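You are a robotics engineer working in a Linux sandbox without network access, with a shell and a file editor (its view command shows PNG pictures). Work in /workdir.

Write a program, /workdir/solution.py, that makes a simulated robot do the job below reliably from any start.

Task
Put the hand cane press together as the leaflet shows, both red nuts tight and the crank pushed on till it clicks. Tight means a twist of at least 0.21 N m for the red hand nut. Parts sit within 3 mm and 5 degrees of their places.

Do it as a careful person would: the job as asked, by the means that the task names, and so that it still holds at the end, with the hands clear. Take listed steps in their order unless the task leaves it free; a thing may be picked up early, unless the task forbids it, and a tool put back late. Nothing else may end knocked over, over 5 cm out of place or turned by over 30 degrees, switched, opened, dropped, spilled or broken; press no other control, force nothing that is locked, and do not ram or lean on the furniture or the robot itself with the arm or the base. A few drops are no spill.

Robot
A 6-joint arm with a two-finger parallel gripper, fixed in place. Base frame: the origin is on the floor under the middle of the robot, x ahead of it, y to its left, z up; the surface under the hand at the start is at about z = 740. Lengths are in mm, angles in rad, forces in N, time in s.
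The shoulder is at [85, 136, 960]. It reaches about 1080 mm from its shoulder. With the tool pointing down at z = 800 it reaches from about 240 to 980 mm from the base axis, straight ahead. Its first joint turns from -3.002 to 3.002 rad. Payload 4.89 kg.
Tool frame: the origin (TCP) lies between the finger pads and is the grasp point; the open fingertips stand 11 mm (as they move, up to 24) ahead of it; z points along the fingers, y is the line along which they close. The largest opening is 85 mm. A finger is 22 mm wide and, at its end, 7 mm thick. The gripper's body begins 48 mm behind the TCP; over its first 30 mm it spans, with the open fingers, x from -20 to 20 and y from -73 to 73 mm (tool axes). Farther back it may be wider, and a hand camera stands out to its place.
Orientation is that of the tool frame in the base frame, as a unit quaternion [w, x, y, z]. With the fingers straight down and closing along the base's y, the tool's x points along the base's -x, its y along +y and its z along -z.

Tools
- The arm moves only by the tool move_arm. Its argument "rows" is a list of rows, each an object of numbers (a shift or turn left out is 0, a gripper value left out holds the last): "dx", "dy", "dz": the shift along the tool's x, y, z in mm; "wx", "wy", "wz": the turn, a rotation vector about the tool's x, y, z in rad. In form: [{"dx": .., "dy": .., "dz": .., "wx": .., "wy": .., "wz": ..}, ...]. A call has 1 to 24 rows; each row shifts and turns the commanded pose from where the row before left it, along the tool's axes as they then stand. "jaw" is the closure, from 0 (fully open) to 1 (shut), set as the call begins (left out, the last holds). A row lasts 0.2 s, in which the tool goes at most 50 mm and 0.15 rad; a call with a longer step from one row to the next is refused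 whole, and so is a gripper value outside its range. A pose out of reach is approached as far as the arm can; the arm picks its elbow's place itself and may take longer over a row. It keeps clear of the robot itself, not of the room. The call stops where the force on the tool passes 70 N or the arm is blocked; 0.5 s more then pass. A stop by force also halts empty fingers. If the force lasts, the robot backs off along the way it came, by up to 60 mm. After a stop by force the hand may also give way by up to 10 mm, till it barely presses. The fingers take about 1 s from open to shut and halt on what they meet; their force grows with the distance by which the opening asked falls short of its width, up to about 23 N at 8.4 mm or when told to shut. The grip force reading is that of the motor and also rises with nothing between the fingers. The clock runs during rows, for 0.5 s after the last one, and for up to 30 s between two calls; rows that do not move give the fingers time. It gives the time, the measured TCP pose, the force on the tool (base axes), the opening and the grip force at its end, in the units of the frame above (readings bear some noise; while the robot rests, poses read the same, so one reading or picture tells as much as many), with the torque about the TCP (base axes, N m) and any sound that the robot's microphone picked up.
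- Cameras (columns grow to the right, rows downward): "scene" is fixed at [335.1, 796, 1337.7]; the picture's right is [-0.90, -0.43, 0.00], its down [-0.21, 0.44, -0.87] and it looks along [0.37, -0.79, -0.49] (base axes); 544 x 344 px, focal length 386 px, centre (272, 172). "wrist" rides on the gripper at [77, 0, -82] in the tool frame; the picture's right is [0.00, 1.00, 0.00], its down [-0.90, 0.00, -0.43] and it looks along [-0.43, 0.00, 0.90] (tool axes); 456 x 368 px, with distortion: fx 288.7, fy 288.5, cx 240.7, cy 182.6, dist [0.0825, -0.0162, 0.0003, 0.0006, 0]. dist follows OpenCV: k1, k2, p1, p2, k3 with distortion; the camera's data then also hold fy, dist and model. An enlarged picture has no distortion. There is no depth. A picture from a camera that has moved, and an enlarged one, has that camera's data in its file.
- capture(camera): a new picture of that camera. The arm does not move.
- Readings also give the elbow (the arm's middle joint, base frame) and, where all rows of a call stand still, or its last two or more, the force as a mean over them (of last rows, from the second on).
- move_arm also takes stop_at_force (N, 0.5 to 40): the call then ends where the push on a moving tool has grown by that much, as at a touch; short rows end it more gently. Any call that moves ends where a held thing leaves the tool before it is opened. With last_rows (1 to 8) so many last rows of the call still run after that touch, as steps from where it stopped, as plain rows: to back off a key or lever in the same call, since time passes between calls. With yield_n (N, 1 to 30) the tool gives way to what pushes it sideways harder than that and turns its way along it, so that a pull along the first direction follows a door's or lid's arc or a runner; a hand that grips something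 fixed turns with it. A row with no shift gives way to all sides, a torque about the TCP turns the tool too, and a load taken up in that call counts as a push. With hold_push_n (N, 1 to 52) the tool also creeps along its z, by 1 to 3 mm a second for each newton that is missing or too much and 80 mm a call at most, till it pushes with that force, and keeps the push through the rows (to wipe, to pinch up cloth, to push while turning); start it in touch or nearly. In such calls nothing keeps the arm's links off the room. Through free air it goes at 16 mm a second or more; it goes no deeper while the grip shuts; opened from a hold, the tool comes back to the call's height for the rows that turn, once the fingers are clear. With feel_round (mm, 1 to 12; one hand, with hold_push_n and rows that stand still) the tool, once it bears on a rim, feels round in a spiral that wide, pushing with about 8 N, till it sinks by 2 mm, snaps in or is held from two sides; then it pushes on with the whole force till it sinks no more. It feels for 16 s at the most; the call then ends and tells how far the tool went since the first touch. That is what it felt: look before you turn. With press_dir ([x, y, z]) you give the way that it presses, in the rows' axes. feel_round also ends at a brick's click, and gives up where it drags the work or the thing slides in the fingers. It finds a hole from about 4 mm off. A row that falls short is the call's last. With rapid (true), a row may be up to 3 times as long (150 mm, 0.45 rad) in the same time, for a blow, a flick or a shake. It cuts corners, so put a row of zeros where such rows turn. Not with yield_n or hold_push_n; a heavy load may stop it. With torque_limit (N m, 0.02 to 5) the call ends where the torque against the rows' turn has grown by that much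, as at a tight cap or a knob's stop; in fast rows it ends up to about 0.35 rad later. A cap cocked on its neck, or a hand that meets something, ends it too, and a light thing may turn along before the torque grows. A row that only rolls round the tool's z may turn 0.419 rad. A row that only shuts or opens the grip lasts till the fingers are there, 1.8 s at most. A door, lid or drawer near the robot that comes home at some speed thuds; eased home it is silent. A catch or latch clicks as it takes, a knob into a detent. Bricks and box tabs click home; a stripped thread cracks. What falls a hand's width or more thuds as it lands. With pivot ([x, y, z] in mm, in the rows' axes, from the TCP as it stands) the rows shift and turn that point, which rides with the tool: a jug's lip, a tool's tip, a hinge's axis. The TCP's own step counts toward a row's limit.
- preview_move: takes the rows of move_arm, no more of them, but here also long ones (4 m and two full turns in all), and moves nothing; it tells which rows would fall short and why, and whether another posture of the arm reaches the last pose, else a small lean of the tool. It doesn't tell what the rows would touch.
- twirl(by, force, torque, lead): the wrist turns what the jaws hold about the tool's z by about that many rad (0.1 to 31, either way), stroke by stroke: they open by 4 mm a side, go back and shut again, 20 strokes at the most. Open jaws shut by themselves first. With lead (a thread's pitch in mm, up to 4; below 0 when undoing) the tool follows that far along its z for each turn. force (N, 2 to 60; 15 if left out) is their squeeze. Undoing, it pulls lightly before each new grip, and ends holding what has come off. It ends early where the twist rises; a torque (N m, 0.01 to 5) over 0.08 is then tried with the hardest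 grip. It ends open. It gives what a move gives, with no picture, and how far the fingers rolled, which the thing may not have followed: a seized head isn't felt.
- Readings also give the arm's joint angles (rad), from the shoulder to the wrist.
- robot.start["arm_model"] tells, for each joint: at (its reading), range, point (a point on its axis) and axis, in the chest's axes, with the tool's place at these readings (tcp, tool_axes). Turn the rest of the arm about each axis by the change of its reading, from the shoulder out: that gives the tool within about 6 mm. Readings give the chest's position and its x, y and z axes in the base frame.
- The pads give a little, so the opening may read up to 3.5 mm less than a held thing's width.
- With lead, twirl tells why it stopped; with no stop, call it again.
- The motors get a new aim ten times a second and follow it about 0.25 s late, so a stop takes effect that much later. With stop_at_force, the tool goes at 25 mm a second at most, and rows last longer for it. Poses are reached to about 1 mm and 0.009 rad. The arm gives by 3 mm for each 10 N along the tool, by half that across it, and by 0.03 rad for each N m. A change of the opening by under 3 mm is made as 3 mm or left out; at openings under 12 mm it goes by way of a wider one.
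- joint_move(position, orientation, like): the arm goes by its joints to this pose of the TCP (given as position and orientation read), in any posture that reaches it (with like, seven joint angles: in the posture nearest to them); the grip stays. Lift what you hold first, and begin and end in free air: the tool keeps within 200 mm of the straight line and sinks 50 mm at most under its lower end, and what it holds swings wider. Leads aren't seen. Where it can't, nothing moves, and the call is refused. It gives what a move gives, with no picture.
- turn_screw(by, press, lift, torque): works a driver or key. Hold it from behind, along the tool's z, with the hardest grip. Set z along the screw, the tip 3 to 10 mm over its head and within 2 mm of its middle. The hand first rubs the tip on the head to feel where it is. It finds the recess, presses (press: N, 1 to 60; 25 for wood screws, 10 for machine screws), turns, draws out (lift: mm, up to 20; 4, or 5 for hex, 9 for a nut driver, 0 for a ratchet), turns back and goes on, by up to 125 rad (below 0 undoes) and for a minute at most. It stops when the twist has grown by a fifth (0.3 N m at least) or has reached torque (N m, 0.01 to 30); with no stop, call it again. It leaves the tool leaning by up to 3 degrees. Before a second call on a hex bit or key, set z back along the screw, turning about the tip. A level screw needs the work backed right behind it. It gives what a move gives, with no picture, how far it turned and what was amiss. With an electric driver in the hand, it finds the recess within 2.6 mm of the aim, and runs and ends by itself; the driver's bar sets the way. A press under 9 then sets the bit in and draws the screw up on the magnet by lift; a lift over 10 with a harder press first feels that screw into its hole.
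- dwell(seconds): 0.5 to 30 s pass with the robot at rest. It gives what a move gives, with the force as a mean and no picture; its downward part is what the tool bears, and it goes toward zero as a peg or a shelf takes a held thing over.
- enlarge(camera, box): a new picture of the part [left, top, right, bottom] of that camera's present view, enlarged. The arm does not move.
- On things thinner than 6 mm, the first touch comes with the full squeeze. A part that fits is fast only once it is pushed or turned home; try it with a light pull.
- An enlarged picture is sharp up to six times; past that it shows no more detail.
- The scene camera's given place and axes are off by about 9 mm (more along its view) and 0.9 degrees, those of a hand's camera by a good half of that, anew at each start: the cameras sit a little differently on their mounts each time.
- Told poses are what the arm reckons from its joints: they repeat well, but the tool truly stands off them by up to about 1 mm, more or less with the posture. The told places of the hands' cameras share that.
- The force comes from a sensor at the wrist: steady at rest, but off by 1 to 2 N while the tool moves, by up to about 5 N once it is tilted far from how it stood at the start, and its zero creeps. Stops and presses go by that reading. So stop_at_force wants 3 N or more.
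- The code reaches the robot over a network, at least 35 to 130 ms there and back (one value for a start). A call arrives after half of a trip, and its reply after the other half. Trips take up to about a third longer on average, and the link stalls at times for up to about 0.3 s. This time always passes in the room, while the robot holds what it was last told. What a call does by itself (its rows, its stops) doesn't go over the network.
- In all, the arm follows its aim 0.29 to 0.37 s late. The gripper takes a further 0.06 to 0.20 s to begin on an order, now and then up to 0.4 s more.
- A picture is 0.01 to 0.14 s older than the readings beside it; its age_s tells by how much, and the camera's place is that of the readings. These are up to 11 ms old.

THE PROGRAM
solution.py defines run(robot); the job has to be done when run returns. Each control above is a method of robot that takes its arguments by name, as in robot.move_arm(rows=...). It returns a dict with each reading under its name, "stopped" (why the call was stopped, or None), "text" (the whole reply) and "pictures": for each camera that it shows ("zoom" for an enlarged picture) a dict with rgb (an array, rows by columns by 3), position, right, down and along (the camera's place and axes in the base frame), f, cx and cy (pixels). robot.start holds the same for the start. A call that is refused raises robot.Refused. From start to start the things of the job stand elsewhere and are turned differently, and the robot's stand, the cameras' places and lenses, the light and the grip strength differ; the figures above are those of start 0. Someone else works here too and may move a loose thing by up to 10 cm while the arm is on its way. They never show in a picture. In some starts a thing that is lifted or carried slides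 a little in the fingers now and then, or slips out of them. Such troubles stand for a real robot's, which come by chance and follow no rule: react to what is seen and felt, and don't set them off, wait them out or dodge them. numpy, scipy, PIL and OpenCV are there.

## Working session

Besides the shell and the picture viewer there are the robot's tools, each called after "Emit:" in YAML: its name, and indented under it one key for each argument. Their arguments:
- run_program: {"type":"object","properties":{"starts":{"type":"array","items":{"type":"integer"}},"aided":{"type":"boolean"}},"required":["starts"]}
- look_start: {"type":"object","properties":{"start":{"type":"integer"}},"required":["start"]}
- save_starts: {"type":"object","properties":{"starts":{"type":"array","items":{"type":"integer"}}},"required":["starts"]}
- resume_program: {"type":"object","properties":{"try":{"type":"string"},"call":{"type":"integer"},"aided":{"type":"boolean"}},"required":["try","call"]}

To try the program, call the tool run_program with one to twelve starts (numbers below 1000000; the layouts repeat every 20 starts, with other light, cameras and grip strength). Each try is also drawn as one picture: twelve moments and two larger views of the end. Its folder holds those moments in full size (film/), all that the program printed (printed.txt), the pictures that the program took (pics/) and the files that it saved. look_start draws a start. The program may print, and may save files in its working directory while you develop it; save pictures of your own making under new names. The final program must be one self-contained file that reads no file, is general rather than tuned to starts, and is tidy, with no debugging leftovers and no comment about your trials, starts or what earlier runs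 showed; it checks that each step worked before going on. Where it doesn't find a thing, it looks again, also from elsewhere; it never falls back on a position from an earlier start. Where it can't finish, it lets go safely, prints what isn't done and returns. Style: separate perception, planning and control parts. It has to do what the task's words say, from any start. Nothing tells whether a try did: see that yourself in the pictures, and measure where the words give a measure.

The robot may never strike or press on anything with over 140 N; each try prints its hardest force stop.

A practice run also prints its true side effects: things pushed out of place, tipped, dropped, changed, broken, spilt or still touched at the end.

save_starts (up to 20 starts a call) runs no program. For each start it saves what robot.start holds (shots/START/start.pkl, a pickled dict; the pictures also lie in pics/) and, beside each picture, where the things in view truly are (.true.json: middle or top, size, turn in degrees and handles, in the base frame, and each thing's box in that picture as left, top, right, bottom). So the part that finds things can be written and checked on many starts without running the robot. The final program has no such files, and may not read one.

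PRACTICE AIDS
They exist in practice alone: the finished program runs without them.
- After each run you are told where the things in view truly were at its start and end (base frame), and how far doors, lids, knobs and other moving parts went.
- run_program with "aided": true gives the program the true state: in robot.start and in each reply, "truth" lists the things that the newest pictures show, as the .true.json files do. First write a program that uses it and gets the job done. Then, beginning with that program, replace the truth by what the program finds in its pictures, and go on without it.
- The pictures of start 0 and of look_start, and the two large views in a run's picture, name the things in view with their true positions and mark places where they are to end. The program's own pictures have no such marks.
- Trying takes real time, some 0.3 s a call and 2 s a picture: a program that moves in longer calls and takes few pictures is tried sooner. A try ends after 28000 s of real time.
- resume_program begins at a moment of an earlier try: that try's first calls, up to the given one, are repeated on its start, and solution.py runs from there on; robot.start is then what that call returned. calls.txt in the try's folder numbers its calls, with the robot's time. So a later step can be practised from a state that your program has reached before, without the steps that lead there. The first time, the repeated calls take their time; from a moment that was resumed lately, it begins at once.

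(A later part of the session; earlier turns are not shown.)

```bash
cd /workdir && cat src/70_fitter.py
```

```text
# ======================================================================================
# THE JOB.  Each part is found, taken, put in and checked, in the leaflet's order.
# ======================================================================================

ATTEMPTS = 6
IN_GRIP = (1.0, 0.6, 0.5, 0.02, 0.02, 0.005)    # a held part's spread, in the pads' axes
PRESS_SPREAD = (0.7, 0.7, 0.7, 0.001, 0.001, 0.003)
IN_PLACE = (1.5, 1.5, 1.0, 0.015, 0.015, 0.02)
ASKEW = np.radians(4.5)
TOUCH = 8.0             # N
LIGHT_TOUCH = 4.5       # N
NUT_TORQUE = 0.33       # N m; aimed at
NUT_TIGHT = 0.25        # N m; enough, with a margin over the 0.21 that the task asks for
THREAD_PITCH = 1.0
END_PLAY = 1.5          # pushing the crank on shifts its roller at least this far


class Fitter:
    def __init__(self, robot):
        self.pilot = Pilot(robot)
        self.scout = Scout(self.pilot)
        self.arm, self.eyes, self.bench = self.pilot.arm, self.pilot.eyes, self.pilot.bench
        self.load = None        # the part in the hand as last seen, placed in the tool's axes
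        self.taken = None       # the same as it was when the fingers shut
        self.grasp = None
        self.origin = None      # where it was taken from
        self.doubts = []

    def complete(self, step):
        """Does a step of the leaflet, starting afresh when something goes wrong."""
        for attempt in range(ATTEMPTS):
            try:
                self.empty_hand()
                return self.fit(step if attempt < 2 else replace(step, within=Step.within))
            except (Trouble, self.arm.robot.Refused) as trouble:
                log("TROUBLE", trouble)
                if attempt == ATTEMPTS - 1:
                    raise

    def fit(self, step):
        log("==", step.kind.name)
        part, grasp, goal = self.prepare(step)
        self.pick(part, grasp)
        self.insert(step, goal)
        part = part_at(step.kind, self.bench.frame.pose @ step.goal if step.kind is CRANK else goal)
        if step.kind is CRANK:
            self.fasten_crank(part)
        elif step.kind is NUT:
            self.tighten_nut(goal)
        else:
            self.let_go()
            self.pilot.rise(max(60, step.clear - 20))
        self.inspect(part, step.within)

    # ---- taking parts and putting them down

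    def prepare(self, step):
        """The part for a step, lying so that it can be fitted, with its grasp and its goal."""
        bench = self.bench

        def plan_for(part):
            return plan_fitting(bench.room(but=part), part, step, bench.frame.pose)

        for _ in range(ATTEMPTS):
            if not bench.loose_of(step.kind):
                self.scout.hunt(self.arm.tool[:3, 3])
            parts = bench.loose_of(step.kind)
            if not parts:
                raise Trouble(f"the {step.kind.name} is nowhere to be seen")
            plans = [(plan[0].cost, part) for part in parts if (plan := plan_for(part))]
            part = min(plans, key=lambda plan: plan[0])[1] if plans else parts[0]
            if self.scout.check_on(part.middle):
                if plan := plan_for(part):
                    return part, *plan
                self.restage(part, step)
        raise Trouble(f"the {step.kind.name} can't be brought to hand")

    def restage(self, part, step):
        """Puts a part where the hand can take it the way that its step needs."""
        plan = plan_detour(self.bench.room(but=part), part, step, self.bench.frame.pose, self.bench.spots)
        if plan is None:
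            raise Trouble(f"the hand can't take the {part.kind.name}")
        grasp, place = plan
        log("detour to", place[:3, 3])
        if self.scout.check_on(place[:3, 3]):
            self.pick(part, grasp)
            self.put_down(place)

    def pick(self, part, grasp):
        arm, bench = self.arm, self.bench
        opening = opening_for(bench.room(but=part), part, grasp, 0.0)
        if opening is None:
            raise Trouble(f"there is no room for the hand at the {part.kind.name}")
        log("grasp", grasp.hold, round(grasp.cost, 2), opening)
        above = backed_off(grasp.tool_at(part.pose), APPROACH)
        if not bench.room().allows([shift(z=up) @ above for up in (0, 30, 60, 90)], FULL_OPENING, margin=5):
            arm.set_opening(opening)
        self.pilot.travel(above)
        seen = locate(part, [self.eyes.close_up(surroundings(part, 15))], bench.screens(but=part), ON_TABLE, None, 8, 0.1)
        log("seen", seen.support, six_of(inverse(part.pose) @ seen.pose))
        if seen.support < 0.4:
            bench.loose.remove(part)
            raise Trouble(f"the {part.kind.name} isn't where it was")
        part.pose = seen.pose
        self.close_on(part, grasp, opening)
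        bench.loose.remove(part)
        self.grasp, self.origin = grasp, part.pose @ spin(Y, grasp.hold.rock)
        self.load = self.taken = part.at(inverse(arm.tool) @ self.origin)
        way = grasp.way_out(part.pose)
        arm.go(pose(way * lift_for(bench.room(), part, way)) @ arm.tool, pace=10)
        log("lifted", arm.force, arm.reply["moment"])
        self.check_load(self.eyes.close_up(surroundings(self.held(), 15)))

    def close_on(self, part, grasp, opening):
        arm, tool = self.arm, grasp.tool_at(part.pose)
        arm.set_opening(opening)
        arm.go(backed_off(tool, APPROACH - 12))
        if arm.feel(tool, TOUCH, (0, 5)) and gap(arm.tool, tool)[0] > 2.5:
            log("touch on the way down", six_of(inverse(tool) @ arm.tool))
            arm.go(backed_off(tool, APPROACH), pace=10)
            raise Trouble(f"the fingers met something at the {part.kind.name}")
        arm.set_opening(0)
        log("gripped", arm.opening, six_of(inverse(tool) @ arm.tool), arm.force, arm.reply["grasp_force"])
        if not arm.holds(grasp.hold.width):
            arm.set_opening(opening)
            arm.go(backed_off(tool, APPROACH), pace=10)
            raise Trouble(f"the fingers didn't shut on the {part.kind.name}")

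    def held(self):
        return self.load.at(self.arm.tool @ self.load.pose)

    def check_load(self, picture):
        """Measures how the part sits in the fingers."""
        expected = self.taken.at(picture.tool @ self.taken.pose)
        pads = picture.tool @ shift(z=tip_reach(self.arm.opening) - 6) @ spin(X, np.pi / 2)
        seen = locate(expected, [picture], self.bench.screens(), IN_GRIP, pads, 9, 0.0 if expected.kind.pivots else 0.2)
        log("load", seen.support, six_of(about(inverse(pads @ spin(X, -np.pi / 2)), seen.pose @ inverse(expected.pose))))
        if seen.support < 0.35:
            raise Trouble(f"the {self.load.kind.name} isn't in the hand as it should be")
        self.load = seen.at(inverse(picture.tool) @ seen.pose)

    def let_go(self, spare=RELEASE):
        part, self.load = self.held(), None
        self.arm.set_opening(self.grasp.hold.width + spare)
        return part

    def put_down(self, place):
        """Sets the load down firmly, which also rights it if it has turned in the fingers."""
        arm, way = self.arm, turn(self.grasp.hold.rock * place[:3, 1]) @ Z
        tool = place @ inverse(self.taken.pose)
        lift = lift_for(self.bench.room(), self.load.at(place), way)
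        self.pilot.travel(pose(way * lift) @ tool, self.load)
        arm.settle(pose(way * (lift - 4)) @ tool, way, 0.8)
        arm.feel(pose(way * -10) @ tool, 1.5 * TOUCH, (0, 20))
        log("down", six_of(inverse(place) @ self.held().pose))
        self.bench.loose.append(self.let_go().at(place @ spin(Y, -self.grasp.hold.rock)))
        arm.go(backed_off(arm.tool, APPROACH), pace=10)

    def empty_hand(self):
        """Puts back what the hand still holds, or looks for what it has lost."""
        if self.load:
            self.arm.rest()
            if self.arm.holds(self.grasp.hold.width):
                self.put_down(self.origin)
            else:
                log("LOST", self.load.kind.name, self.arm.tool[:3, 3])
                lost, self.load = self.held(), None
                self.scout.hunt(lost.middle)

    # ---- putting parts in

    def sight_in(self, goal):
        """Measures the load and the press in one picture; gives the goal as the arm sees it here."""
        bench, round_load = self.bench, surroundings(self.held(), 25)
        picture = self.eyes.close_up(np.vstack([round_load, round_load - 30 * Z]))
        if share_unhidden(self.held(), picture, bench.screens()) > 0.85:
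            self.check_load(picture)
        screens = [*bench.screens(but=bench.frame), self.held()]
        frame = align(bench.frame, [picture], screens, PRESS_SPREAD, pose(self.held().middle), 1.5)
        log("press", frame.support, six_of(inverse(bench.frame.pose) @ frame.pose))
        return frame.pose @ inverse(bench.frame.pose) @ goal

    def insert(self, step, goal):
        """Slides the load along its guides till it bears on its seat."""
        arm, way = self.arm, way_of(step, self.bench.frame.pose)

        def tool_for(distance):
            return pose(way * distance) @ place @ inverse(self.load.pose)

        def left():
            return (self.held().pose[:3, 3] - place[:3, 3]) @ way

        place, touch = goal, LIGHT_TOUCH if step.kind.pivots else TOUCH
        self.pilot.travel(tool_for(step.clear), self.load)
        for attempt in range(1 if step.kind.pivots else 3):
            place = self.sight_in(goal)
            if not can_fit(self.bench.room(), step, place, way, replace(self.grasp, grip=inverse(self.load.pose)), -1.5):
                raise Trouble(f"the {step.kind.name} has slid too far in the fingers")
            arm.settle(tool_for(step.clear), way, 1.0)
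            if step.clear - step.entry > 30 and not arm.feel(tool_for(step.entry + 12), touch):
                place = self.sight_in(goal)
            if left() < step.entry + 31:
                arm.settle(tool_for(step.entry + 5), way)
                log("settled", six_of(inverse(place) @ self.held().pose), arm.force)
                arm.feel(tool_for(-12), touch, (16, 18))
                log("in", six_of(inverse(place) @ self.held().pose), arm.force, arm.reply["moment"])
                if attempt and left() > step.short:
                    arm.feel_round(-way)
                    arm.feel(pose(-way * (left() + 7)) @ arm.tool, 2 * TOUCH, (0, 12))
                    log("felt in", six_of(inverse(place) @ self.held().pose), arm.force)
                if left() < step.short:
                    return
            arm.go(pose(way * (step.clear - left())) @ arm.tool, pace=8)
        raise Trouble(f"the {step.kind.name} doesn't go in")

    def inspect(self, part, within):
        """Checks by eye, from above and aslant, that a part sits in its place; if not, it is loose again."""
        bench, outline, side = self.bench, surroundings(part, 15), open_side(part, self.bench.frame.pose)
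        self.arm.set_opening(FULL_OPENING)
        pictures = [self.eyes.close_up(outline)]
        for further_round in (0.0, 1.0, -1.0):
            pictures += self.pilot.views([(outline, 250, side + further_round, 0.4)])
            seen = locate(part, pictures, bench.screens(), IN_PLACE, None, 10, 0.15)
            log("placed", seen.support, [support_of(seen, [p], bench.screens()) for p in pictures], six_of(inverse(part.pose) @ seen.pose), np.linalg.norm(seen.middle - part.middle))
            if seen.support > 0.45 and part.near(seen, within, ASKEW):
                return bench.fitted.append(part)
        if seen.support > 0.35 and part.kind in (NUT, CRANK):
            self.doubts.append(f"the {part.kind.name} is fast, but seems to be off its place")
        elif seen.support < 0.35 or not part.near(seen, within, ASKEW):
            bench.loose += [seen] if seen.support > 0.35 else []
            raise Trouble(f"the {part.kind.name} doesn't sit in its place")
        bench.fitted.append(part)

    # ---- the nuts and the crank

    def tighten_nut(self, goal):
        """Screws down the nut that sits on its stud, till the twist has been felt twice running."""
        arm = self.arm
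        height = (self.let_go(14).pose[2, 3] - goal[2, 3]).clip(0, None)
        tight = 0
        for _ in range(9):
            upright = tool_down(goal[:3, 3] + (max(height, 4.5) + 10 + tip_reach(NUT.holds[0].width)) * Z,
                                lean_and_yaw(arm.tool)[1])
            arm.go(upright, pace=10)
            arm.settle(upright, Z, 0.8)
            rolled, twist = arm.twirl(NUT_TORQUE, THREAD_PITCH)
            log("twirl", rolled, twist, arm.tool[2, 3] - upright[2, 3])
            height -= rolled / (2 * np.pi) * THREAD_PITCH
            tight = tight + 1 if twist >= NUT_TIGHT else 0
            if tight == 2:
                break
        self.pilot.rise(60)
        if tight < 2:
            raise Trouble("a red hand nut doesn't get tight")

    def fasten_crank(self, crank):
        """Lets the crank down till it hangs, pushes it on till it clicks, and sets it straight."""
        arm, bench = self.arm, self.bench
        clicked = arm.heard_click
        arm.follow(plan_swing(bench.room(), arm.tool, self.held(), crank), rest=2)
        self.let_go(10)
        bench.loose.append(crank)
        try:
            arm.go(backed_off(arm.tool, 25), pace=10)
            self.pilot.rise(30)
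            log("clicked", clicked)
            if not (clicked or self.push_hub(crank) or self.push_hub(crank)):
                self.doubts.append("the crank wasn't heard to click")
            self.set_crank(crank)
        except Trouble as trouble:
            log("TROUBLE", trouble)
            self.doubts.append(f"the crank isn't checked, because {trouble}")
        bench.loose.remove(crank)

    def push_hub(self, crank):
        """Pushes on the crank's hub with the fingertips, ever harder; tells whether it clicked."""
        arm, way = self.arm, crank.pose[:3, 1]
        touch = plan_push(self.bench.room(but=crank), crank, arm.tool)
        if touch is None:
            raise Trouble("the hand can't get at the crank's hub")
        arm.set_opening(0)
        self.pilot.travel(pose(-25 * way) @ touch)
        arm.heard_click = False
        for force in (15, 28, 40, 52):
            if force > 40:
                arm.press(way, force)
            else:
                arm.feel(pose((5 + force / 3) * way) @ touch, force, (0, 25))
            log("push", force, six_of(inverse(crank.pose) @ arm.tool @ inverse(touch) @ crank.pose), arm.force)
            if arm.heard_click:
                break
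        arm.go(pose(-25 * way) @ touch, pace=10)
        return arm.heard_click

    def set_crank(self, crank):
        """Rocks the crank to plumb, and so eases its roller back to the middle of its play."""
        arm, bench = self.arm, self.bench
        room = bench.room(but=crank)
        grasp, opening = next(((grasp, opening) for grasp in grasps_of(crank)
                               if (opening := opening_for(room, crank, grasp, 3))), (None, None))
        if grasp:
            tool = grasp.tool_at(crank.pose)
            self.pilot.travel(backed_off(tool, APPROACH))
            arm.set_opening(FULL_OPENING)
            picture = self.eyes.close_up(surroundings(crank, 25))
            axes = crank.pose @ spin(X, np.pi / 2)
            seen = search(crank, [picture], 0, 0.8, bench.screens(but=crank), (0.3, 0.3, 2, 0.005, 0.005, 0.3), axes)
            offset = six_of(inverse(crank.pose) @ seen.pose)
            drawn = offset * (0, 1, 0, 0, 0, 0) - (0, END_PLAY, 0, 0, 0, 0)
            log("crank hangs", seen.support, offset)
            self.close_on(seen, grasp, opening)
            shares = np.linspace(0, 1, 21)[1:]
            arm.follow([grasp.tool_at(crank.pose @ nudge((1 - share) * offset + share * drawn)
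                                      @ spin(Y, 0.2 * np.sin(2 * np.pi * share))) for share in shares], rest=2)
            log("rocked", six_of(inverse(crank.pose) @ arm.tool @ inverse(grasp.grip)), arm.force)
            arm.set_opening(opening)
            arm.go(backed_off(tool, APPROACH), pace=10)


def run(robot):
    fitter, done = Fitter(robot), 0
    try:
        fitter.scout.survey()
        for step in STEPS:
            fitter.complete(step)
            done += 1
    except (Trouble, robot.Refused) as trouble:
        print(f"Stopped because {trouble}. Not fitted: {', '.join(step.kind.name for step in STEPS[done:])}.")
    else:
        print("The press is together, but " + "; ".join(fitter.doubts) + "." if fitter.doubts else
              "The press is together: both nuts are tight and the crank has clicked on.")
    with suppress(Trouble, robot.Refused):
        if fitter.load:
            fitter.put_down(fitter.origin)
    with suppress(Trouble, robot.Refused):
        fitter.pilot.rise(100)
```

Emit:
run_program:
  starts: [126,131,112,113,116,117]

```text
start 126: the program ran to its end; ended at 1452 s after 497 calls; force stops 0; side effects: none; picture: runs/020_start126/film.png
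truly, at the start (base frame, mm): juice pan middle [882.0, 200.0, 753.0], turned -147.0 degrees; juice sieve middle [775.0, 445.0, 758.0], turned 120.0 degrees; long-shaft roller middle [656.0, 261.0, 780.0], turned 173.0 degrees; short-shaft roller middle [741.0, 263.0, 780.0], turned 173.0 degrees; bronze bearing middle [636.0, 8.0, 765.0], turned -137.0 degrees; nylon bearing middle [626.0, -255.0, 760.0], turned -39.0 degrees; bronze bearing middle [749.0, -319.0, 765.0], turned 6.0 degrees; nylon bearing middle [824.0, -285.0, 760.0], turned 179.0 degrees; top bridge middle [732.0, -178.0, 752.0], turned -78.0 degrees; feed guard middle [929.0, -291.0, 789.0], turned -105.0 degrees; red hand nut middle [926.0, 83.0, 750.0], turned -112.0 degrees; red hand nut middle [792.0, -56.0, 750.0], turned 37.0 degrees; hand crank middle [894.0, -152.0, 752.0], turned -131.0 degrees; roller cradle middle [698.0, 261.0, 760.0], turned -97.0 degrees
truly, at the end (base frame, mm): juice pan middle [791.0, 45.0, 763.0], turned -89.0 degrees; juice sieve middle [790.0, 45.0, 772.0], turned 90.0 degrees; long-shaft roller middle [790.0, 39.0, 817.0], turned 0.0 degrees; short-shaft roller middle [790.0, 53.0, 867.0], turned -180.0 degrees; nylon bearing middle [790.0, 108.0, 888.0], turned -90.0 degrees; bronze bearing middle [790.0, -16.0, 843.0], turned 90.0 degrees; nylon bearing middle [790.0, -18.0, 888.0], turned 90.0 degrees; top bridge middle [789.0, 46.0, 920.0], turned -90.0 degrees; feed guard middle [750.0, 45.0, 843.0], turned -90.0 degrees; red hand nut middle [816.0, 107.0, 926.0], turned -154.0 degrees; red hand nut middle [764.0, -17.0, 926.0], turned 23.0 degrees; hand crank middle [791.0, -74.0, 789.0], turned 180.0 degrees; guard stand middle [928.0, -291.0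, 753.0], turned -105.0 degrees; cane press leaflet middle [1096.0, 64.0, 873.0], turned -83.0 degrees
The press is together: both nuts are tight and the crank has clicked on.

start 131: the program ran to its end; ended at 1685 s after 709 calls; force stops 0; side effects: none; picture: runs/020_start131/film.png
truly, at the start (base frame, mm): juice pan middle [646.0, 288.0, 753.0], turned 93.0 degrees; juice sieve middle [806.0, 215.0, 758.0], turned -62.0 degrees; long-shaft roller middle [867.0, 436.0, 780.0], turned 45.0 degrees; short-shaft roller middle [816.0, 368.0, 780.0], turned 45.0 degrees; bronze bearing middle [305.0, 740.0, 765.0], turned 44.0 degrees; nylon bearing middle [319.0, 826.0, 760.0], turned -74.0 degrees; bronze bearing middle [494.0, 589.0, 765.0], turned 89.0 degrees; nylon bearing middle [599.0, 710.0, 760.0], turned -47.0 degrees; top bridge middle [420.0, 806.0, 752.0], turned 35.0 degrees; feed guard middle [258.0, 672.0, 789.0], turned 154.0 degrees; red hand nut middle [649.0, 647.0, 750.0], turned -68.0 degrees; red hand nut middle [923.0, 477.0, 750.0], turned 107.0 degrees; hand crank middle [384.0, 607.0, 752.0], turned 62.0 degrees; cane press leaflet middle [296.0, 317.0, 873.0], turned 136.0 degrees; guard stand middle [258.0, 672.0, 753.0], turned 154.0 degrees
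truly, at the end (base frame, mm): juice pan middle [568.0, 506.0, 763.0], turned -45.0 degrees; juice sieve middle [569.0, 505.0, 772.0], turned -45.0 degrees; long-shaft roller middle [565.0, 509.0, 817.0], turned 45.0 degrees; short-shaft roller middle [573.0, 501.0, 868.0], turned 45.0 degrees; nylon bearing middle [613.0, 462.0, 888.0], turned -45.0 degrees; bronze bearing middle [525.0, 550.0, 843.0], turned 135.0 degrees; nylon bearing middle [525.0, 550.0, 888.0], turned -45.0 degrees; top bridge middle [569.0, 505.0, 920.0], turned -45.0 degrees; feed guard middle [598.0, 533.0, 843.0], turned 135.0 degrees; red hand nut middle [595.0, 443.0, 926.0], turned -89.0 degrees; red hand nut middle [943.0, 478.0, 750.0], turned 97.0 degrees; hand crank middle [384.0, 607.0, 752.0], turned 62.0 degrees
Stopped because the red hand nut is nowhere to be seen. Not fitted: red hand nut, hand crank.

start 112: the program ran to its end; ended at 1338 s after 446 calls; force stops 0; side effects: none; picture: runs/020_start112/film.png
truly, at the start (base frame, mm): juice pan middle [765.0, 265.0, 753.0], turned 23.0 degrees; juice sieve middle [747.0, 485.0, 758.0], turned 110.0 degrees; long-shaft roller middle [538.0, 257.0, 780.0], turned 165.0 degrees; short-shaft roller middle [622.0, 248.0, 780.0], turned 165.0 degrees; bronze bearing middle [627.0, -98.0, 765.0], turned 168.0 degrees; nylon bearing middle [561.0, -122.0, 760.0], turned -163.0 degrees; bronze bearing middle [683.0, -151.0, 765.0], turned -67.0 degrees; nylon bearing middle [542.0, -205.0, 760.0], turned 2.0 degrees; top bridge middle [636.0, -274.0, 752.0], turned 96.0 degrees; feed guard middle [834.0, -291.0, 789.0], turned -97.0 degrees; red hand nut middle [513.0, -5.0, 750.0], turned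 160.0 degrees; red hand nut middle [487.0, -181.0, 750.0], turned -138.0 degrees; hand crank middle [802.0, -158.0, 752.0], turned -130.0 degrees
truly, at the end (base frame, mm): juice pan middle [691.0, 44.0, 763.0], turned 90.0 degrees; juice sieve middle [690.0, 45.0, 772.0], turned 90.0 degrees; long-shaft roller middle [690.0, 39.0, 817.0], turned 0.0 degrees; short-shaft roller middle [690.0, 53.0, 867.0], turned -180.0 degrees; bronze bearing middle [690.0, -18.0, 843.0], turned 90.0 degrees; nylon bearing middle [690.0, 107.0, 888.0], turned -90.0 degrees; nylon bearing middle [690.0, -17.0, 888.0], turned -90.0 degrees; top bridge middle [689.0, 45.0, 920.0], turned 90.0 degrees; feed guard middle [650.0, 45.0, 843.0], turned -90.0 degrees; red hand nut middle [664.0, -17.0, 926.0], turned 110.0 degrees; red hand nut middle [716.0, 107.0, 926.0], turned 178.0 degrees; hand crank middle [691.0, -74.0, 789.0], turned 180.0 degrees; guard stand middle [834.0, -291.0, 753.0], turned -97.0 degrees; cane press leaflet middle [991.0, 27.0, 873.0], turned -89.0 degrees
The press is together: both nuts are tight and the crank has clicked on.

start 113: the program ran to its end; ended at 1355 s after 456 calls; force stops 0; side effects: none; picture: runs/020_start113/film.png
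truly, at the start (base frame, mm): juice pan middle [763.0, 287.0, 753.0], turned -172.0 degrees; juice sieve middle [859.0, 533.0, 758.0], turned -83.0 degrees; long-shaft roller middle [522.0, 393.0, 780.0], turned -175.0 degrees; short-shaft roller middle [604.0, 413.0, 780.0], turned -175.0 degrees; bronze bearing middle [595.0, 0.0, 765.0], turned 66.0 degrees; nylon bearing middle [652.0, -194.0, 760.0], turned -35.0 degrees; bronze bearing middle [589.0, 117.0, 765.0], turned 113.0 degrees; nylon bearing middle [611.0, -88.0, 760.0], turned 10.0 degrees; top bridge middle [545.0, -217.0, 752.0], turned 81.0 degrees; feed guard middle [810.0, -243.0, 789.0], turned -66.0 degrees; red hand nut middle [810.0, 137.0, 750.0], turned 118.0 degrees; red hand nut middle [527.0, -57.0, 750.0], turned 34.0 degrees; hand crank middle [715.0, -79.0, 752.0], turned -162.0 degrees
truly, at the end (base frame, mm): juice pan middle [691.0, 96.0, 763.0], turned -90.0 degrees; juice sieve middle [689.0, 96.0, 772.0], turned -90.0 degrees; long-shaft roller middle [690.0, 89.0, 817.0], turned 0.0 degrees; short-shaft roller middle [690.0, 103.0, 867.0], turned -180.0 degrees; nylon bearing middle [691.0, 32.0, 888.0], turned -90.0 degrees; bronze bearing middle [690.0, 33.0, 843.0], turned 90.0 degrees; nylon bearing middle [690.0, 157.0, 888.0], turned 90.0 degrees; top bridge middle [689.0, 96.0, 920.0], turned 90.0 degrees; feed guard middle [650.0, 95.0, 843.0], turned -90.0 degrees; red hand nut middle [664.0, 33.0, 926.0], turned 138.0 degrees; red hand nut middle [716.0, 157.0, 926.0], turned -10.0 degrees; hand crank middle [690.0, -25.0, 789.0], turned 180.0 degrees; cane press leaflet middle [967.0, 64.0, 873.0], turned -86.0 degrees; guard stand middle [810.0, -243.0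, 753.0], turned -66.0 degrees
The press is together: both nuts are tight and the crank has clicked on.

start 116: the program ran to its end; ended at 1343 s after 479 calls; force stops 0; side effects: none; picture: runs/020_start116/film.png
truly, at the start (base frame, mm): juice pan middle [799.0, 214.0, 753.0], turned -86.0 degrees; juice sieve middle [827.0, 390.0, 758.0], turned -7.0 degrees; long-shaft roller middle [574.0, 257.0, 780.0], turned -170.0 degrees; short-shaft roller middle [655.0, 284.0, 780.0], turned -170.0 degrees; bronze bearing middle [853.0, -25.0, 765.0], turned 136.0 degrees; nylon bearing middle [530.0, -365.0, 760.0], turned -8.0 degrees; bronze bearing middle [555.0, -94.0, 765.0], turned 51.0 degrees; nylon bearing middle [638.0, -148.0, 760.0], turned 101.0 degrees; top bridge middle [633.0, -291.0, 752.0], turned 116.0 degrees; feed guard middle [795.0, -321.0, 789.0], turned -56.0 degrees; red hand nut middle [856.0, 41.0, 750.0], turned 168.0 degrees; red hand nut middle [820.0, -114.0, 750.0], turned -127.0 degrees; hand crank middle [830.0, -199.0, 752.0], turned -149.0 degrees; roller cradle middle [614.0, 270.0, 760.0], turned -80.0 degrees
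truly, at the end (base frame, mm): juice pan middle [740.0, -5.0, 763.0], turned -90.0 degrees; juice sieve middle [740.0, -5.0, 772.0], turned -90.0 degrees; long-shaft roller middle [740.0, -11.0, 817.0], turned 0.0 degrees; short-shaft roller middle [740.0, 2.0, 867.0], turned -180.0 degrees; bronze bearing middle [740.0, -67.0, 843.0], turned 90.0 degrees; nylon bearing middle [740.0, -67.0, 888.0], turned -90.0 degrees; nylon bearing middle [740.0, 57.0, 888.0], turned 90.0 degrees; top bridge middle [740.0, -5.0, 920.0], turned 90.0 degrees; feed guard middle [700.0, -4.0, 843.0], turned -90.0 degrees; red hand nut middle [714.0, -67.0, 926.0], turned 175.0 degrees; red hand nut middle [766.0, 57.0, 926.0], turned -108.0 degrees; hand crank middle [740.0, -125.0, 789.0], turned 180.0 degrees; guard stand middle [795.0, -321.0, 753.0], turned -56.0 degrees; cane press leaflet middle [1004.0, -53.0, 873.0], turned -86.0 degrees
The press is together: both nuts are tight and the crank has clicked on.

start 117: the program ran to its end; ended at 1340 s after 454 calls; force stops 0; side effects: none; picture: runs/020_start117/film.png
truly, at the start (base frame, mm): juice pan middle [897.0, 107.0, 753.0], turned 66.0 degrees; juice sieve middle [998.0, 320.0, 758.0], turned 138.0 degrees; long-shaft roller middle [640.0, 239.0, 780.0], turned -164.0 degrees; short-shaft roller middle [717.0, 273.0, 780.0], turned -164.0 degrees; bronze bearing middle [948.0, -72.0, 765.0], turned -69.0 degrees; nylon bearing middle [567.0, -346.0, 760.0], turned -13.0 degrees; bronze bearing middle [643.0, -16.0, 765.0], turned -18.0 degrees; nylon bearing middle [636.0, -455.0, 760.0], turned 12.0 degrees; top bridge middle [760.0, -350.0, 752.0], turned -75.0 degrees;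 feed guard middle [902.0, -408.0, 789.0], turned -55.0 degrees; red hand nut middle [780.0, 105.0, 750.0], turned 82.0 degrees; red hand nut middle [636.0, -123.0, 750.0], turned -148.0 degrees; hand crank middle [889.0, -205.0, 752.0], turned -132.0 degrees
truly, at the end (base frame, mm): juice pan middle [790.0, -56.0, 763.0], turned 90.0 degrees; juice sieve middle [790.0, -55.0, 772.0], turned 90.0 degrees; long-shaft roller middle [790.0, -61.0, 817.0], turned 0.0 degrees; short-shaft roller middle [791.0, -47.0, 868.0], turned 180.0 degrees; nylon bearing middle [790.0, 8.0, 888.0], turned -90.0 degrees; bronze bearing middle [790.0, -117.0, 843.0], turned -90.0 degrees; nylon bearing middle [790.0, -117.0, 888.0], turned 90.0 degrees; top bridge middle [790.0, -56.0, 920.0], turned -90.0 degrees; feed guard middle [750.0, -54.0, 843.0], turned -90.0 degrees; red hand nut middle [816.0, 7.0, 926.0], turned 39.0 degrees; red hand nut middle [764.0, -117.0, 926.0], turned 159.0 degrees; hand crank middle [790.0, -175.0, 789.0], turned 180.0 degrees; guard stand middle [902.0, -408.0, 753.0], turned -55.0 degrees; cane press leaflet middle [1126.0, -35.0, 873.0], turned -90.0 degrees
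The press is together: both nuts are tight and the crank has clicked on.
```

```bash
cd /workdir && cat src/10_geometry.py src/25_kinds.py
```

```text
import itertools
import re
from contextlib import suppress
from dataclasses import dataclass, field, replace
from functools import cached_property, lru_cache

import cv2
import numpy as np
from scipy.ndimage import maximum_filter
from scipy.spatial.transform import Rotation

# ======================================================================================
# GEOMETRY.  Poses are 4 x 4 matrices; lengths are in mm and angles in rad.
# ======================================================================================

X, Y, Z = np.eye(3)
SAME = np.eye(4)
SIDES = (1, -1)


def turn(rotvec):
    return cv2.Rodrigues(np.array(rotvec, float))[0]


def rotvec_of(rotation):
    return Rotation.from_matrix(rotation).as_rotvec()


def pose(position=(0, 0, 0), rotation=SAME[:3, :3]):
    result = np.eye(4)
    result[:3, :3], result[:3, 3] = rotation, position
    return result


def shift(x=0.0, y=0.0, z=0.0):
    return pose((x, y, z))


def spin(axis, angle):
    return pose(rotation=turn(np.asarray(axis, float) * angle))


def nudge(six):
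    """A motion given as three shifts and a rotation vector."""
    return pose(six[:3], turn(six[3:]))


def six_of(motion):
    return np.r_[motion[:3, 3], rotvec_of(motion[:3, :3])]


def inverse(motion):
    return pose(-motion[:3, :3].T @ motion[:3, 3], motion[:3, :3].T)


def about(axes, motion):
    """A motion that is given in `axes`, as a motion in the base frame."""
    return axes @ motion @ inverse(axes)


def carry(motion, points):
    return np.asarray(points, float) @ motion[:3, :3].T + motion[:3, 3]


def gap(first, second):
    """Distance and angle between two poses."""
    cosine = (np.sum(first[:3, :3] * second[:3, :3]) - 1) / 2
    return float(np.linalg.norm(first[:3, 3] - second[:3, 3])), float(np.arccos(np.clip(cosine, -1, 1)))


def bearing_of(vector):
    return float(np.arctan2(vector[1], vector[0]))


def wrap(angle):
    return (angle + np.pi) % (2 * np.pi) - np.pi


def unit(vectors):
    vectors = np.asarray(vectors, float)
    return vectors / np.maximum(np.linalg.norm(vectors, axis=-1, keepdims=True), 1e-12)


def swing(start, end):
    """The smallest rotation that takes one direction to another, as a rotation vector."""
    axis = np.cross(start, end)
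    return unit(axis) * np.arctan2(np.linalg.norm(axis), np.dot(start, end))


class Shape:
    """A rigid body made of convex solids, with the edges by which a camera sees it."""

    def __init__(self):
        self.solids = []      # (face normals, face offsets, corners) of each convex solid
        self.lines = []       # (start, end, one face's normal, the other face's normal)
        self.barrels = []     # (start, end, radius) of round walls, seen by their outline
        self._creases = {}

    def prism(self, outline, axis, ends, edges=True):
        """A convex outline, given in the two axes that follow `axis`, drawn out along it."""
        flat = np.asarray(outline, float)
        low, high = sorted(ends)
        rings = [np.roll(np.c_[np.full(len(flat), end), flat], axis, 1) for end in (low, high)]
        along = np.eye(3)[axis]
        walls = unit(np.cross(np.roll(rings[0], -1, 0) - rings[0], along))
        walls *= np.sign(np.sum(walls * (rings[0] - rings[0].mean(0)), 1))[:, None]
        self.solids.append((np.vstack([walls, -along, along]),
                            np.r_[np.sum(walls * rings[0], 1), -low, high], np.vstack(rings)))
        for i in range(len(flat) if edges else 0):
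            self.lines += [(ring[i - 1], ring[i], walls[i - 1], cap)
                           for ring, cap in zip(rings, (-along, along))]
            if walls[i - 1] @ walls[i] < 0.85:
                self.lines.append((rings[0][i], rings[1][i], walls[i - 1], walls[i]))
        return self

    def box(self, xs, ys, zs, edges=True):
        return self.prism([(xs[0], ys[0]), (xs[1], ys[0]), (xs[1], ys[1]), (xs[0], ys[1])], 2, zs, edges)

    def trace(self, points, facing=(0, 0, 0)):
        """A visible line, such as the rim of a hole; with `facing` it shows only from that side."""
        points = np.asarray(points, float)
        self.lines += [(start, end, np.zeros(3), facing) for start, end in zip(points, points[1:])]
        return self

    def ring(self, centre, axis, radius, arc=(0.0, 2 * np.pi), facing=(0, 0, 0)):
        angles = np.linspace(*arc, 37)
        flat = radius * np.c_[np.zeros(len(angles)), np.cos(angles), np.sin(angles)]
        return self.trace(np.roll(flat, axis, 1) + centre, facing)

    def rod(self, centre, axis, ends, radius, bevels=(0.0, 0.0), rims=(True, True)):
        """A cylinder through `centre`, which is given in the two axes that follow `axis`."""
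        def on_axis(place):
            return np.roll([place, *centre], axis).astype(float)

        angles = np.arange(16) * np.pi / 8
        circle = np.c_[np.cos(angles), np.sin(angles)]
        shoulders = ends[0] + bevels[0], ends[1] - bevels[1]
        self.prism(centre + radius * circle, axis, shoulders, edges=False)
        self.barrels.append((on_axis(shoulders[0]), on_axis(shoulders[1]), radius))
        for face, shoulder, bevel, rim in zip(ends, shoulders, bevels, rims):
            if rim:
                self.ring(on_axis(shoulder), axis, radius)
            if bevel:
                self.prism(centre + (radius - bevel) * circle, axis, (face, shoulder), edges=False)
                self.ring(on_axis(face), axis, radius - bevel)
        return self

    @cached_property
    def faces(self):
        normals, offsets, _ = zip(*self.solids)
        return np.vstack(normals), np.concatenate(offsets), np.cumsum([0, *map(len, offsets)])[:-1]

    @cached_property
    def corners(self):
        return np.vstack([corners for _, _, corners in self.solids])

    @cached_property
    def middle(self):
        return (self.corners.min(0) + self.corners.max(0)) / 2

    @cached_property
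    def radius(self):
        return float(np.linalg.norm(self.corners - self.middle, axis=1).max())

    @cached_property
    def skin(self):
        """Points all over the solids' edges, for clearance checks."""
        points = []
        for _, _, corners in self.solids:
            rings = corners.reshape(2, -1, 3)
            for start, end in zip(np.vstack([corners, rings[0]]),
                                  np.vstack([*np.roll(rings, 1, 1), rings[1]])):
                points.append(np.linspace(start, end, 2 + int(np.linalg.norm(end - start) / 9)))
        return np.unique(np.vstack(points).round(2), axis=0)

    def depth(self, points):
        """How far points lie inside the body; negative outside."""
        normals, offsets, firsts = self.faces
        return np.minimum.reduceat(offsets[:, None] - normals @ points.T, firsts).max(0)

    def hides(self, points, eye, slack=0.3):
        """Whether the body stands between each point and the eye, the eye's own housing aside."""
        normals, offsets, firsts = self.faces
        rate = normals @ (eye - points).T + 1e-9
        reach = (offsets[:, None] - slack - normals @ points.T) / rate
        enter = np.maximum.reduceat(np.where(rate < 0, reach, 0.0), firsts)
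        leave = np.minimum.reduceat(np.where(rate > 0, reach, 1.0), firsts)
        return (enter < np.minimum(leave, 1 - 20 / np.linalg.norm(eye - points, axis=1))).any(0)

    def creases(self, spacing):
        """Points, directions and facings along the traces and the edges left where solids join."""
        if spacing not in self._creases:
            table = np.array(self.lines)
            lengths = np.linalg.norm(table[:, 1] - table[:, 0], axis=1)
            totals = np.cumsum(lengths)
            places = np.arange(spacing / 2, totals[-1], spacing)
            index = np.searchsorted(totals, places)
            start, end, one, other = table[index].transpose(1, 0, 2)
            points = end + ((totals[index] - places) / lengths[index])[:, None] * (start - end)
            outward, sideways = unit(one + other), unit(one - other)
            filled = sum(self.depth(points + 0.4 * probe) > 0
                         for probe in (outward, -outward, sideways, -sideways))
            traced = ~one.any(1)
            keep = traced | (filled % 2 == 1)
            self._creases[spacing] = points[keep], unit(end - start)[keep], (other * traced[:, None])[keep]
        return self._creases[spacing]

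    def edges_from(self, eye, spacing):
        """Points and directions along all edges and outlines that the body shows to the eye."""
        points, directions, facings = self.creases(spacing)
        faced = ~facings.any(1) | (np.sum(facings * unit(eye - points), 1) > 0.2)
        points, directions = [points[faced]], [directions[faced]]
        for start, end, radius in self.barrels:
            along = unit(end - start)
            toward = eye - start - along * ((eye - start) @ along)
            lean = radius / max(np.linalg.norm(toward), radius + 1e-6)
            count = max(1, round(np.linalg.norm(end - start) / spacing))
            spine = start + np.outer((np.arange(count) + 0.5) / count, end - start)
            sideways = np.sqrt(1 - lean ** 2) * np.cross(along, unit(toward))
            points += [spine + radius * (lean * unit(toward) + side * sideways) for side in SIDES]
            directions.append(np.tile(along, (2 * count, 1)))
        points, directions = np.vstack(points), np.vstack(directions)
        shown = ~self.hides(points, eye)
        return points[shown], directions[shown]


@dataclass(eq=False)
class Body:
    """A shape at a place."""
    shape: Shape
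    pose: np.ndarray

    @property
    def middle(self):
        return carry(self.pose, self.shape.middle)

    def depth(self, points):
        return self.shape.depth(carry(inverse(self.pose), points))

    def hides(self, points, eye):
        back = inverse(self.pose)
        return self.shape.hides(carry(back, points), carry(back, eye))

    def clearance(self, other, enough=30.0):
        """The least gap to another body, told up to `enough`; negative where they overlap."""
        least = enough
        if np.linalg.norm(self.middle - other.middle) < self.shape.radius + other.shape.radius + enough:
            for one, two in ((self, other), (other, self)):
                points = carry(inverse(two.pose) @ one.pose, one.shape.skin)
                corners = two.shape.corners
                points = points[((points > corners.min(0) - enough) & (points < corners.max(0) + enough)).all(1)]
                if len(points):
                    least = min(least, -float(two.shape.depth(points).max()))
        return least

    def lowest(self):
        return float(carry(self.pose, self.shape.corners)[:, 2].min())

    def highest(self):
        return float(carry(self.pose, self.shape.corners)[:, 2].max())


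@dataclass(frozen=True)
class Hold:
    """A way to grip a part, in the part's own axes."""
    centre: tuple       # the point between the pads
    closing: int        # the axis along which they close
    width: float
    depth: float        # how far the fingertips go past the centre
    rock: float = 0.0   # how far the shutting fingers lean the part over its lower edge
    roll: float = 0.0   # how far the closing axis is turned about the part's y, on a round part


@dataclass(frozen=True, eq=False)
class Kind:
    name: str
    shape: Shape
    colour: str
    folds: int = 2              # in how many turns about its z it looks the same; 0 for all
    rests: tuple = (SAME,)      # the ways in which it is laid out on the table
    seat: Shape = None          # what it is laid out in, in its own axes
    holds: tuple = ()
    patch: tuple = (0, np.inf)  # the area, in mm^2, that its colour may cover in a view from above
    pivots: bool = False        # a light touch turns it in the fingers, and the camera can't tell how far

    @property
    def twins(self):
        """The turns about its z after which it is the same part."""
        count = self.folds or 12
        return [spin(Z, 2 * np.pi * i / count) for i in range(count)]


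FRAME = Kind("frame", frame_shape(), "green")
LEAFLET = Kind("leaflet", leaflet_shape(), "pale", folds=1)
PAN = Kind("juice pan", pan_shape(), "pale", patch=(2500, 25000), pivots=True, holds=(
    *(Hold((side * 60.75, 0, 18), 0, 1.5, 8) for side in SIDES),
    *(Hold((0, side * 46.75, 18), 1, 1.5, 8) for side in SIDES)))
SIEVE = Kind("juice sieve", sieve_shape(), "pale", patch=(2500, 25000), pivots=True, holds=(
    *(Hold((side * 52, 0, 31), 0, 3, 5) for side in SIDES),
    *(Hold((side * 52, 0, 28), 1, 30, 6) for side in SIDES)))
LONG_ROLLER, SHORT_ROLLER = (
    Kind(f"{length}-shaft roller", roller_shape(length == "long"), "pale", folds=1, rests=(shift(z=40),),
         seat=cradle_shape(), patch=(1500, 16000), holds=(Hold((0, 6, 0), 0, 47.8, 11),))
    for length in ("long", "short"))
BRONZE = Kind("bronze bearing", bearing_shape(50, 2), "bronze", patch=(60, 4000),
              holds=(Hold((0, 0, 42), 1, 23, 8), Hold((0, 0, 42), 0, 40, 8)))
NYLON = Kind("nylon bearing", bearing_shape(40, 1), "pale", patch=(300, 3500),
             holds=(Hold((0, 0, 34), 1, 23, 5.5), Hold((0, 0, 32), 0, 40, 8)))
GUARD = Kind("feed guard", guard_shape(), "pale", rests=(shift(z=6),), seat=stand_shape(), patch=(60, 14000),
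             pivots=True, holds=tuple(Hold((0, y, 81), 0, 4, 5, rock) for y in (0, 20, -20)
                                      for rock in (0, 0.07, -0.07, 0.14, -0.14, 0.21, -0.21, 0.28, -0.28)))
BRIDGE = Kind("top bridge", bridge_shape(), "green", patch=(1000, 12000), holds=(Hold((0, 0, 18), 0, 14, 6),))
NUT = Kind("red hand nut", nut_shape(), "red", folds=0, patch=(200, 2000), holds=(Hold((0, 0, 15), 0, 31.7, 5),))
CRANK = Kind("hand crank", crank_shape(), "green", folds=1, patch=(300, 3000),
             rests=(shift(z=12), shift(z=12) @ spin(X, np.pi)),
             holds=(Hold((CRANK_THROW, -40, 0), 0, 24, 7), Hold((28, -16.5, 0), 1, 7.7, 6),
                    *(Hold((CRANK_THROW, -40, 0), 0, 24, 4, roll=0.25 * side) for side in SIDES),
                    Hold((CRANK_THROW, -58, 0), 2, 24, 6)))


@dataclass(frozen=True, eq=False)
class Step:
    """A step of the leaflet."""
    kind: Kind
    goal: np.ndarray    # the part's place, in the press's axes
    clear: float        # this far from its place it is clear of the press
    entry: float        # this far from its place it meets its guides
    short: float = 2.3  # sliding it in gets it at least this near to its place
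    within: float = 3.0  # it is put in again if it is seen farther off than this


STEPS = (
    Step(PAN, shift(z=PLATE_TOP), 185, 5, 3.5, 2.2),
    Step(SIEVE, shift(z=PLATE_TOP + 4), 185, 22, 3.5, 2.2),
    Step(LONG_ROLLER, shift(z=LOWER_AXIS), 125, 12),
    *(Step(BRONZE, shift(0, side * CHEEK_Y, LOWER_AXIS), 112, POST_TOP - LOWER_AXIS) for side in SIDES),
    Step(SHORT_ROLLER, shift(z=UPPER_AXIS), 75, 12),
    *(Step(NYLON, shift(0, side * CHEEK_Y, UPPER_AXIS), 62, POST_TOP - UPPER_AXIS) for side in SIDES),
    Step(GUARD, shift(*GUARD_SEAT), 130, RAIL_TOP - GUARD_SEAT[2], 8),
    Step(BRIDGE, shift(z=POST_TOP), 30, STUD_TOP - POST_TOP),
    *(Step(NUT, shift(side * STUD_X, side * CHEEK_Y, BRIDGE_TOP), 22, STUD_TOP - BRIDGE_TOP, 9.5) for side in SIDES),
    Step(CRANK, shift(0, COLLAR_Y, LOWER_AXIS) @ spin(Y, np.pi / 2), 28, COLLAR_Y - SHAFT_END_Y, 9),
)
KINDS = tuple(dict.fromkeys(step.kind for step in STEPS))


@dataclass(eq=False)
class Part(Body):
    kind: Kind = None
    support: float = 0.0    # the share of its edges that the pictures bore out

    def at(self, place):
        return Part(self.shape, place, self.kind, self.support)

    def near(self, other, distance, angle):
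        return np.linalg.norm(self.middle - other.middle) < distance and gap(self.pose, other.pose)[1] < angle


def part_at(kind, place):
    return Part(kind.shape, place, kind)
```

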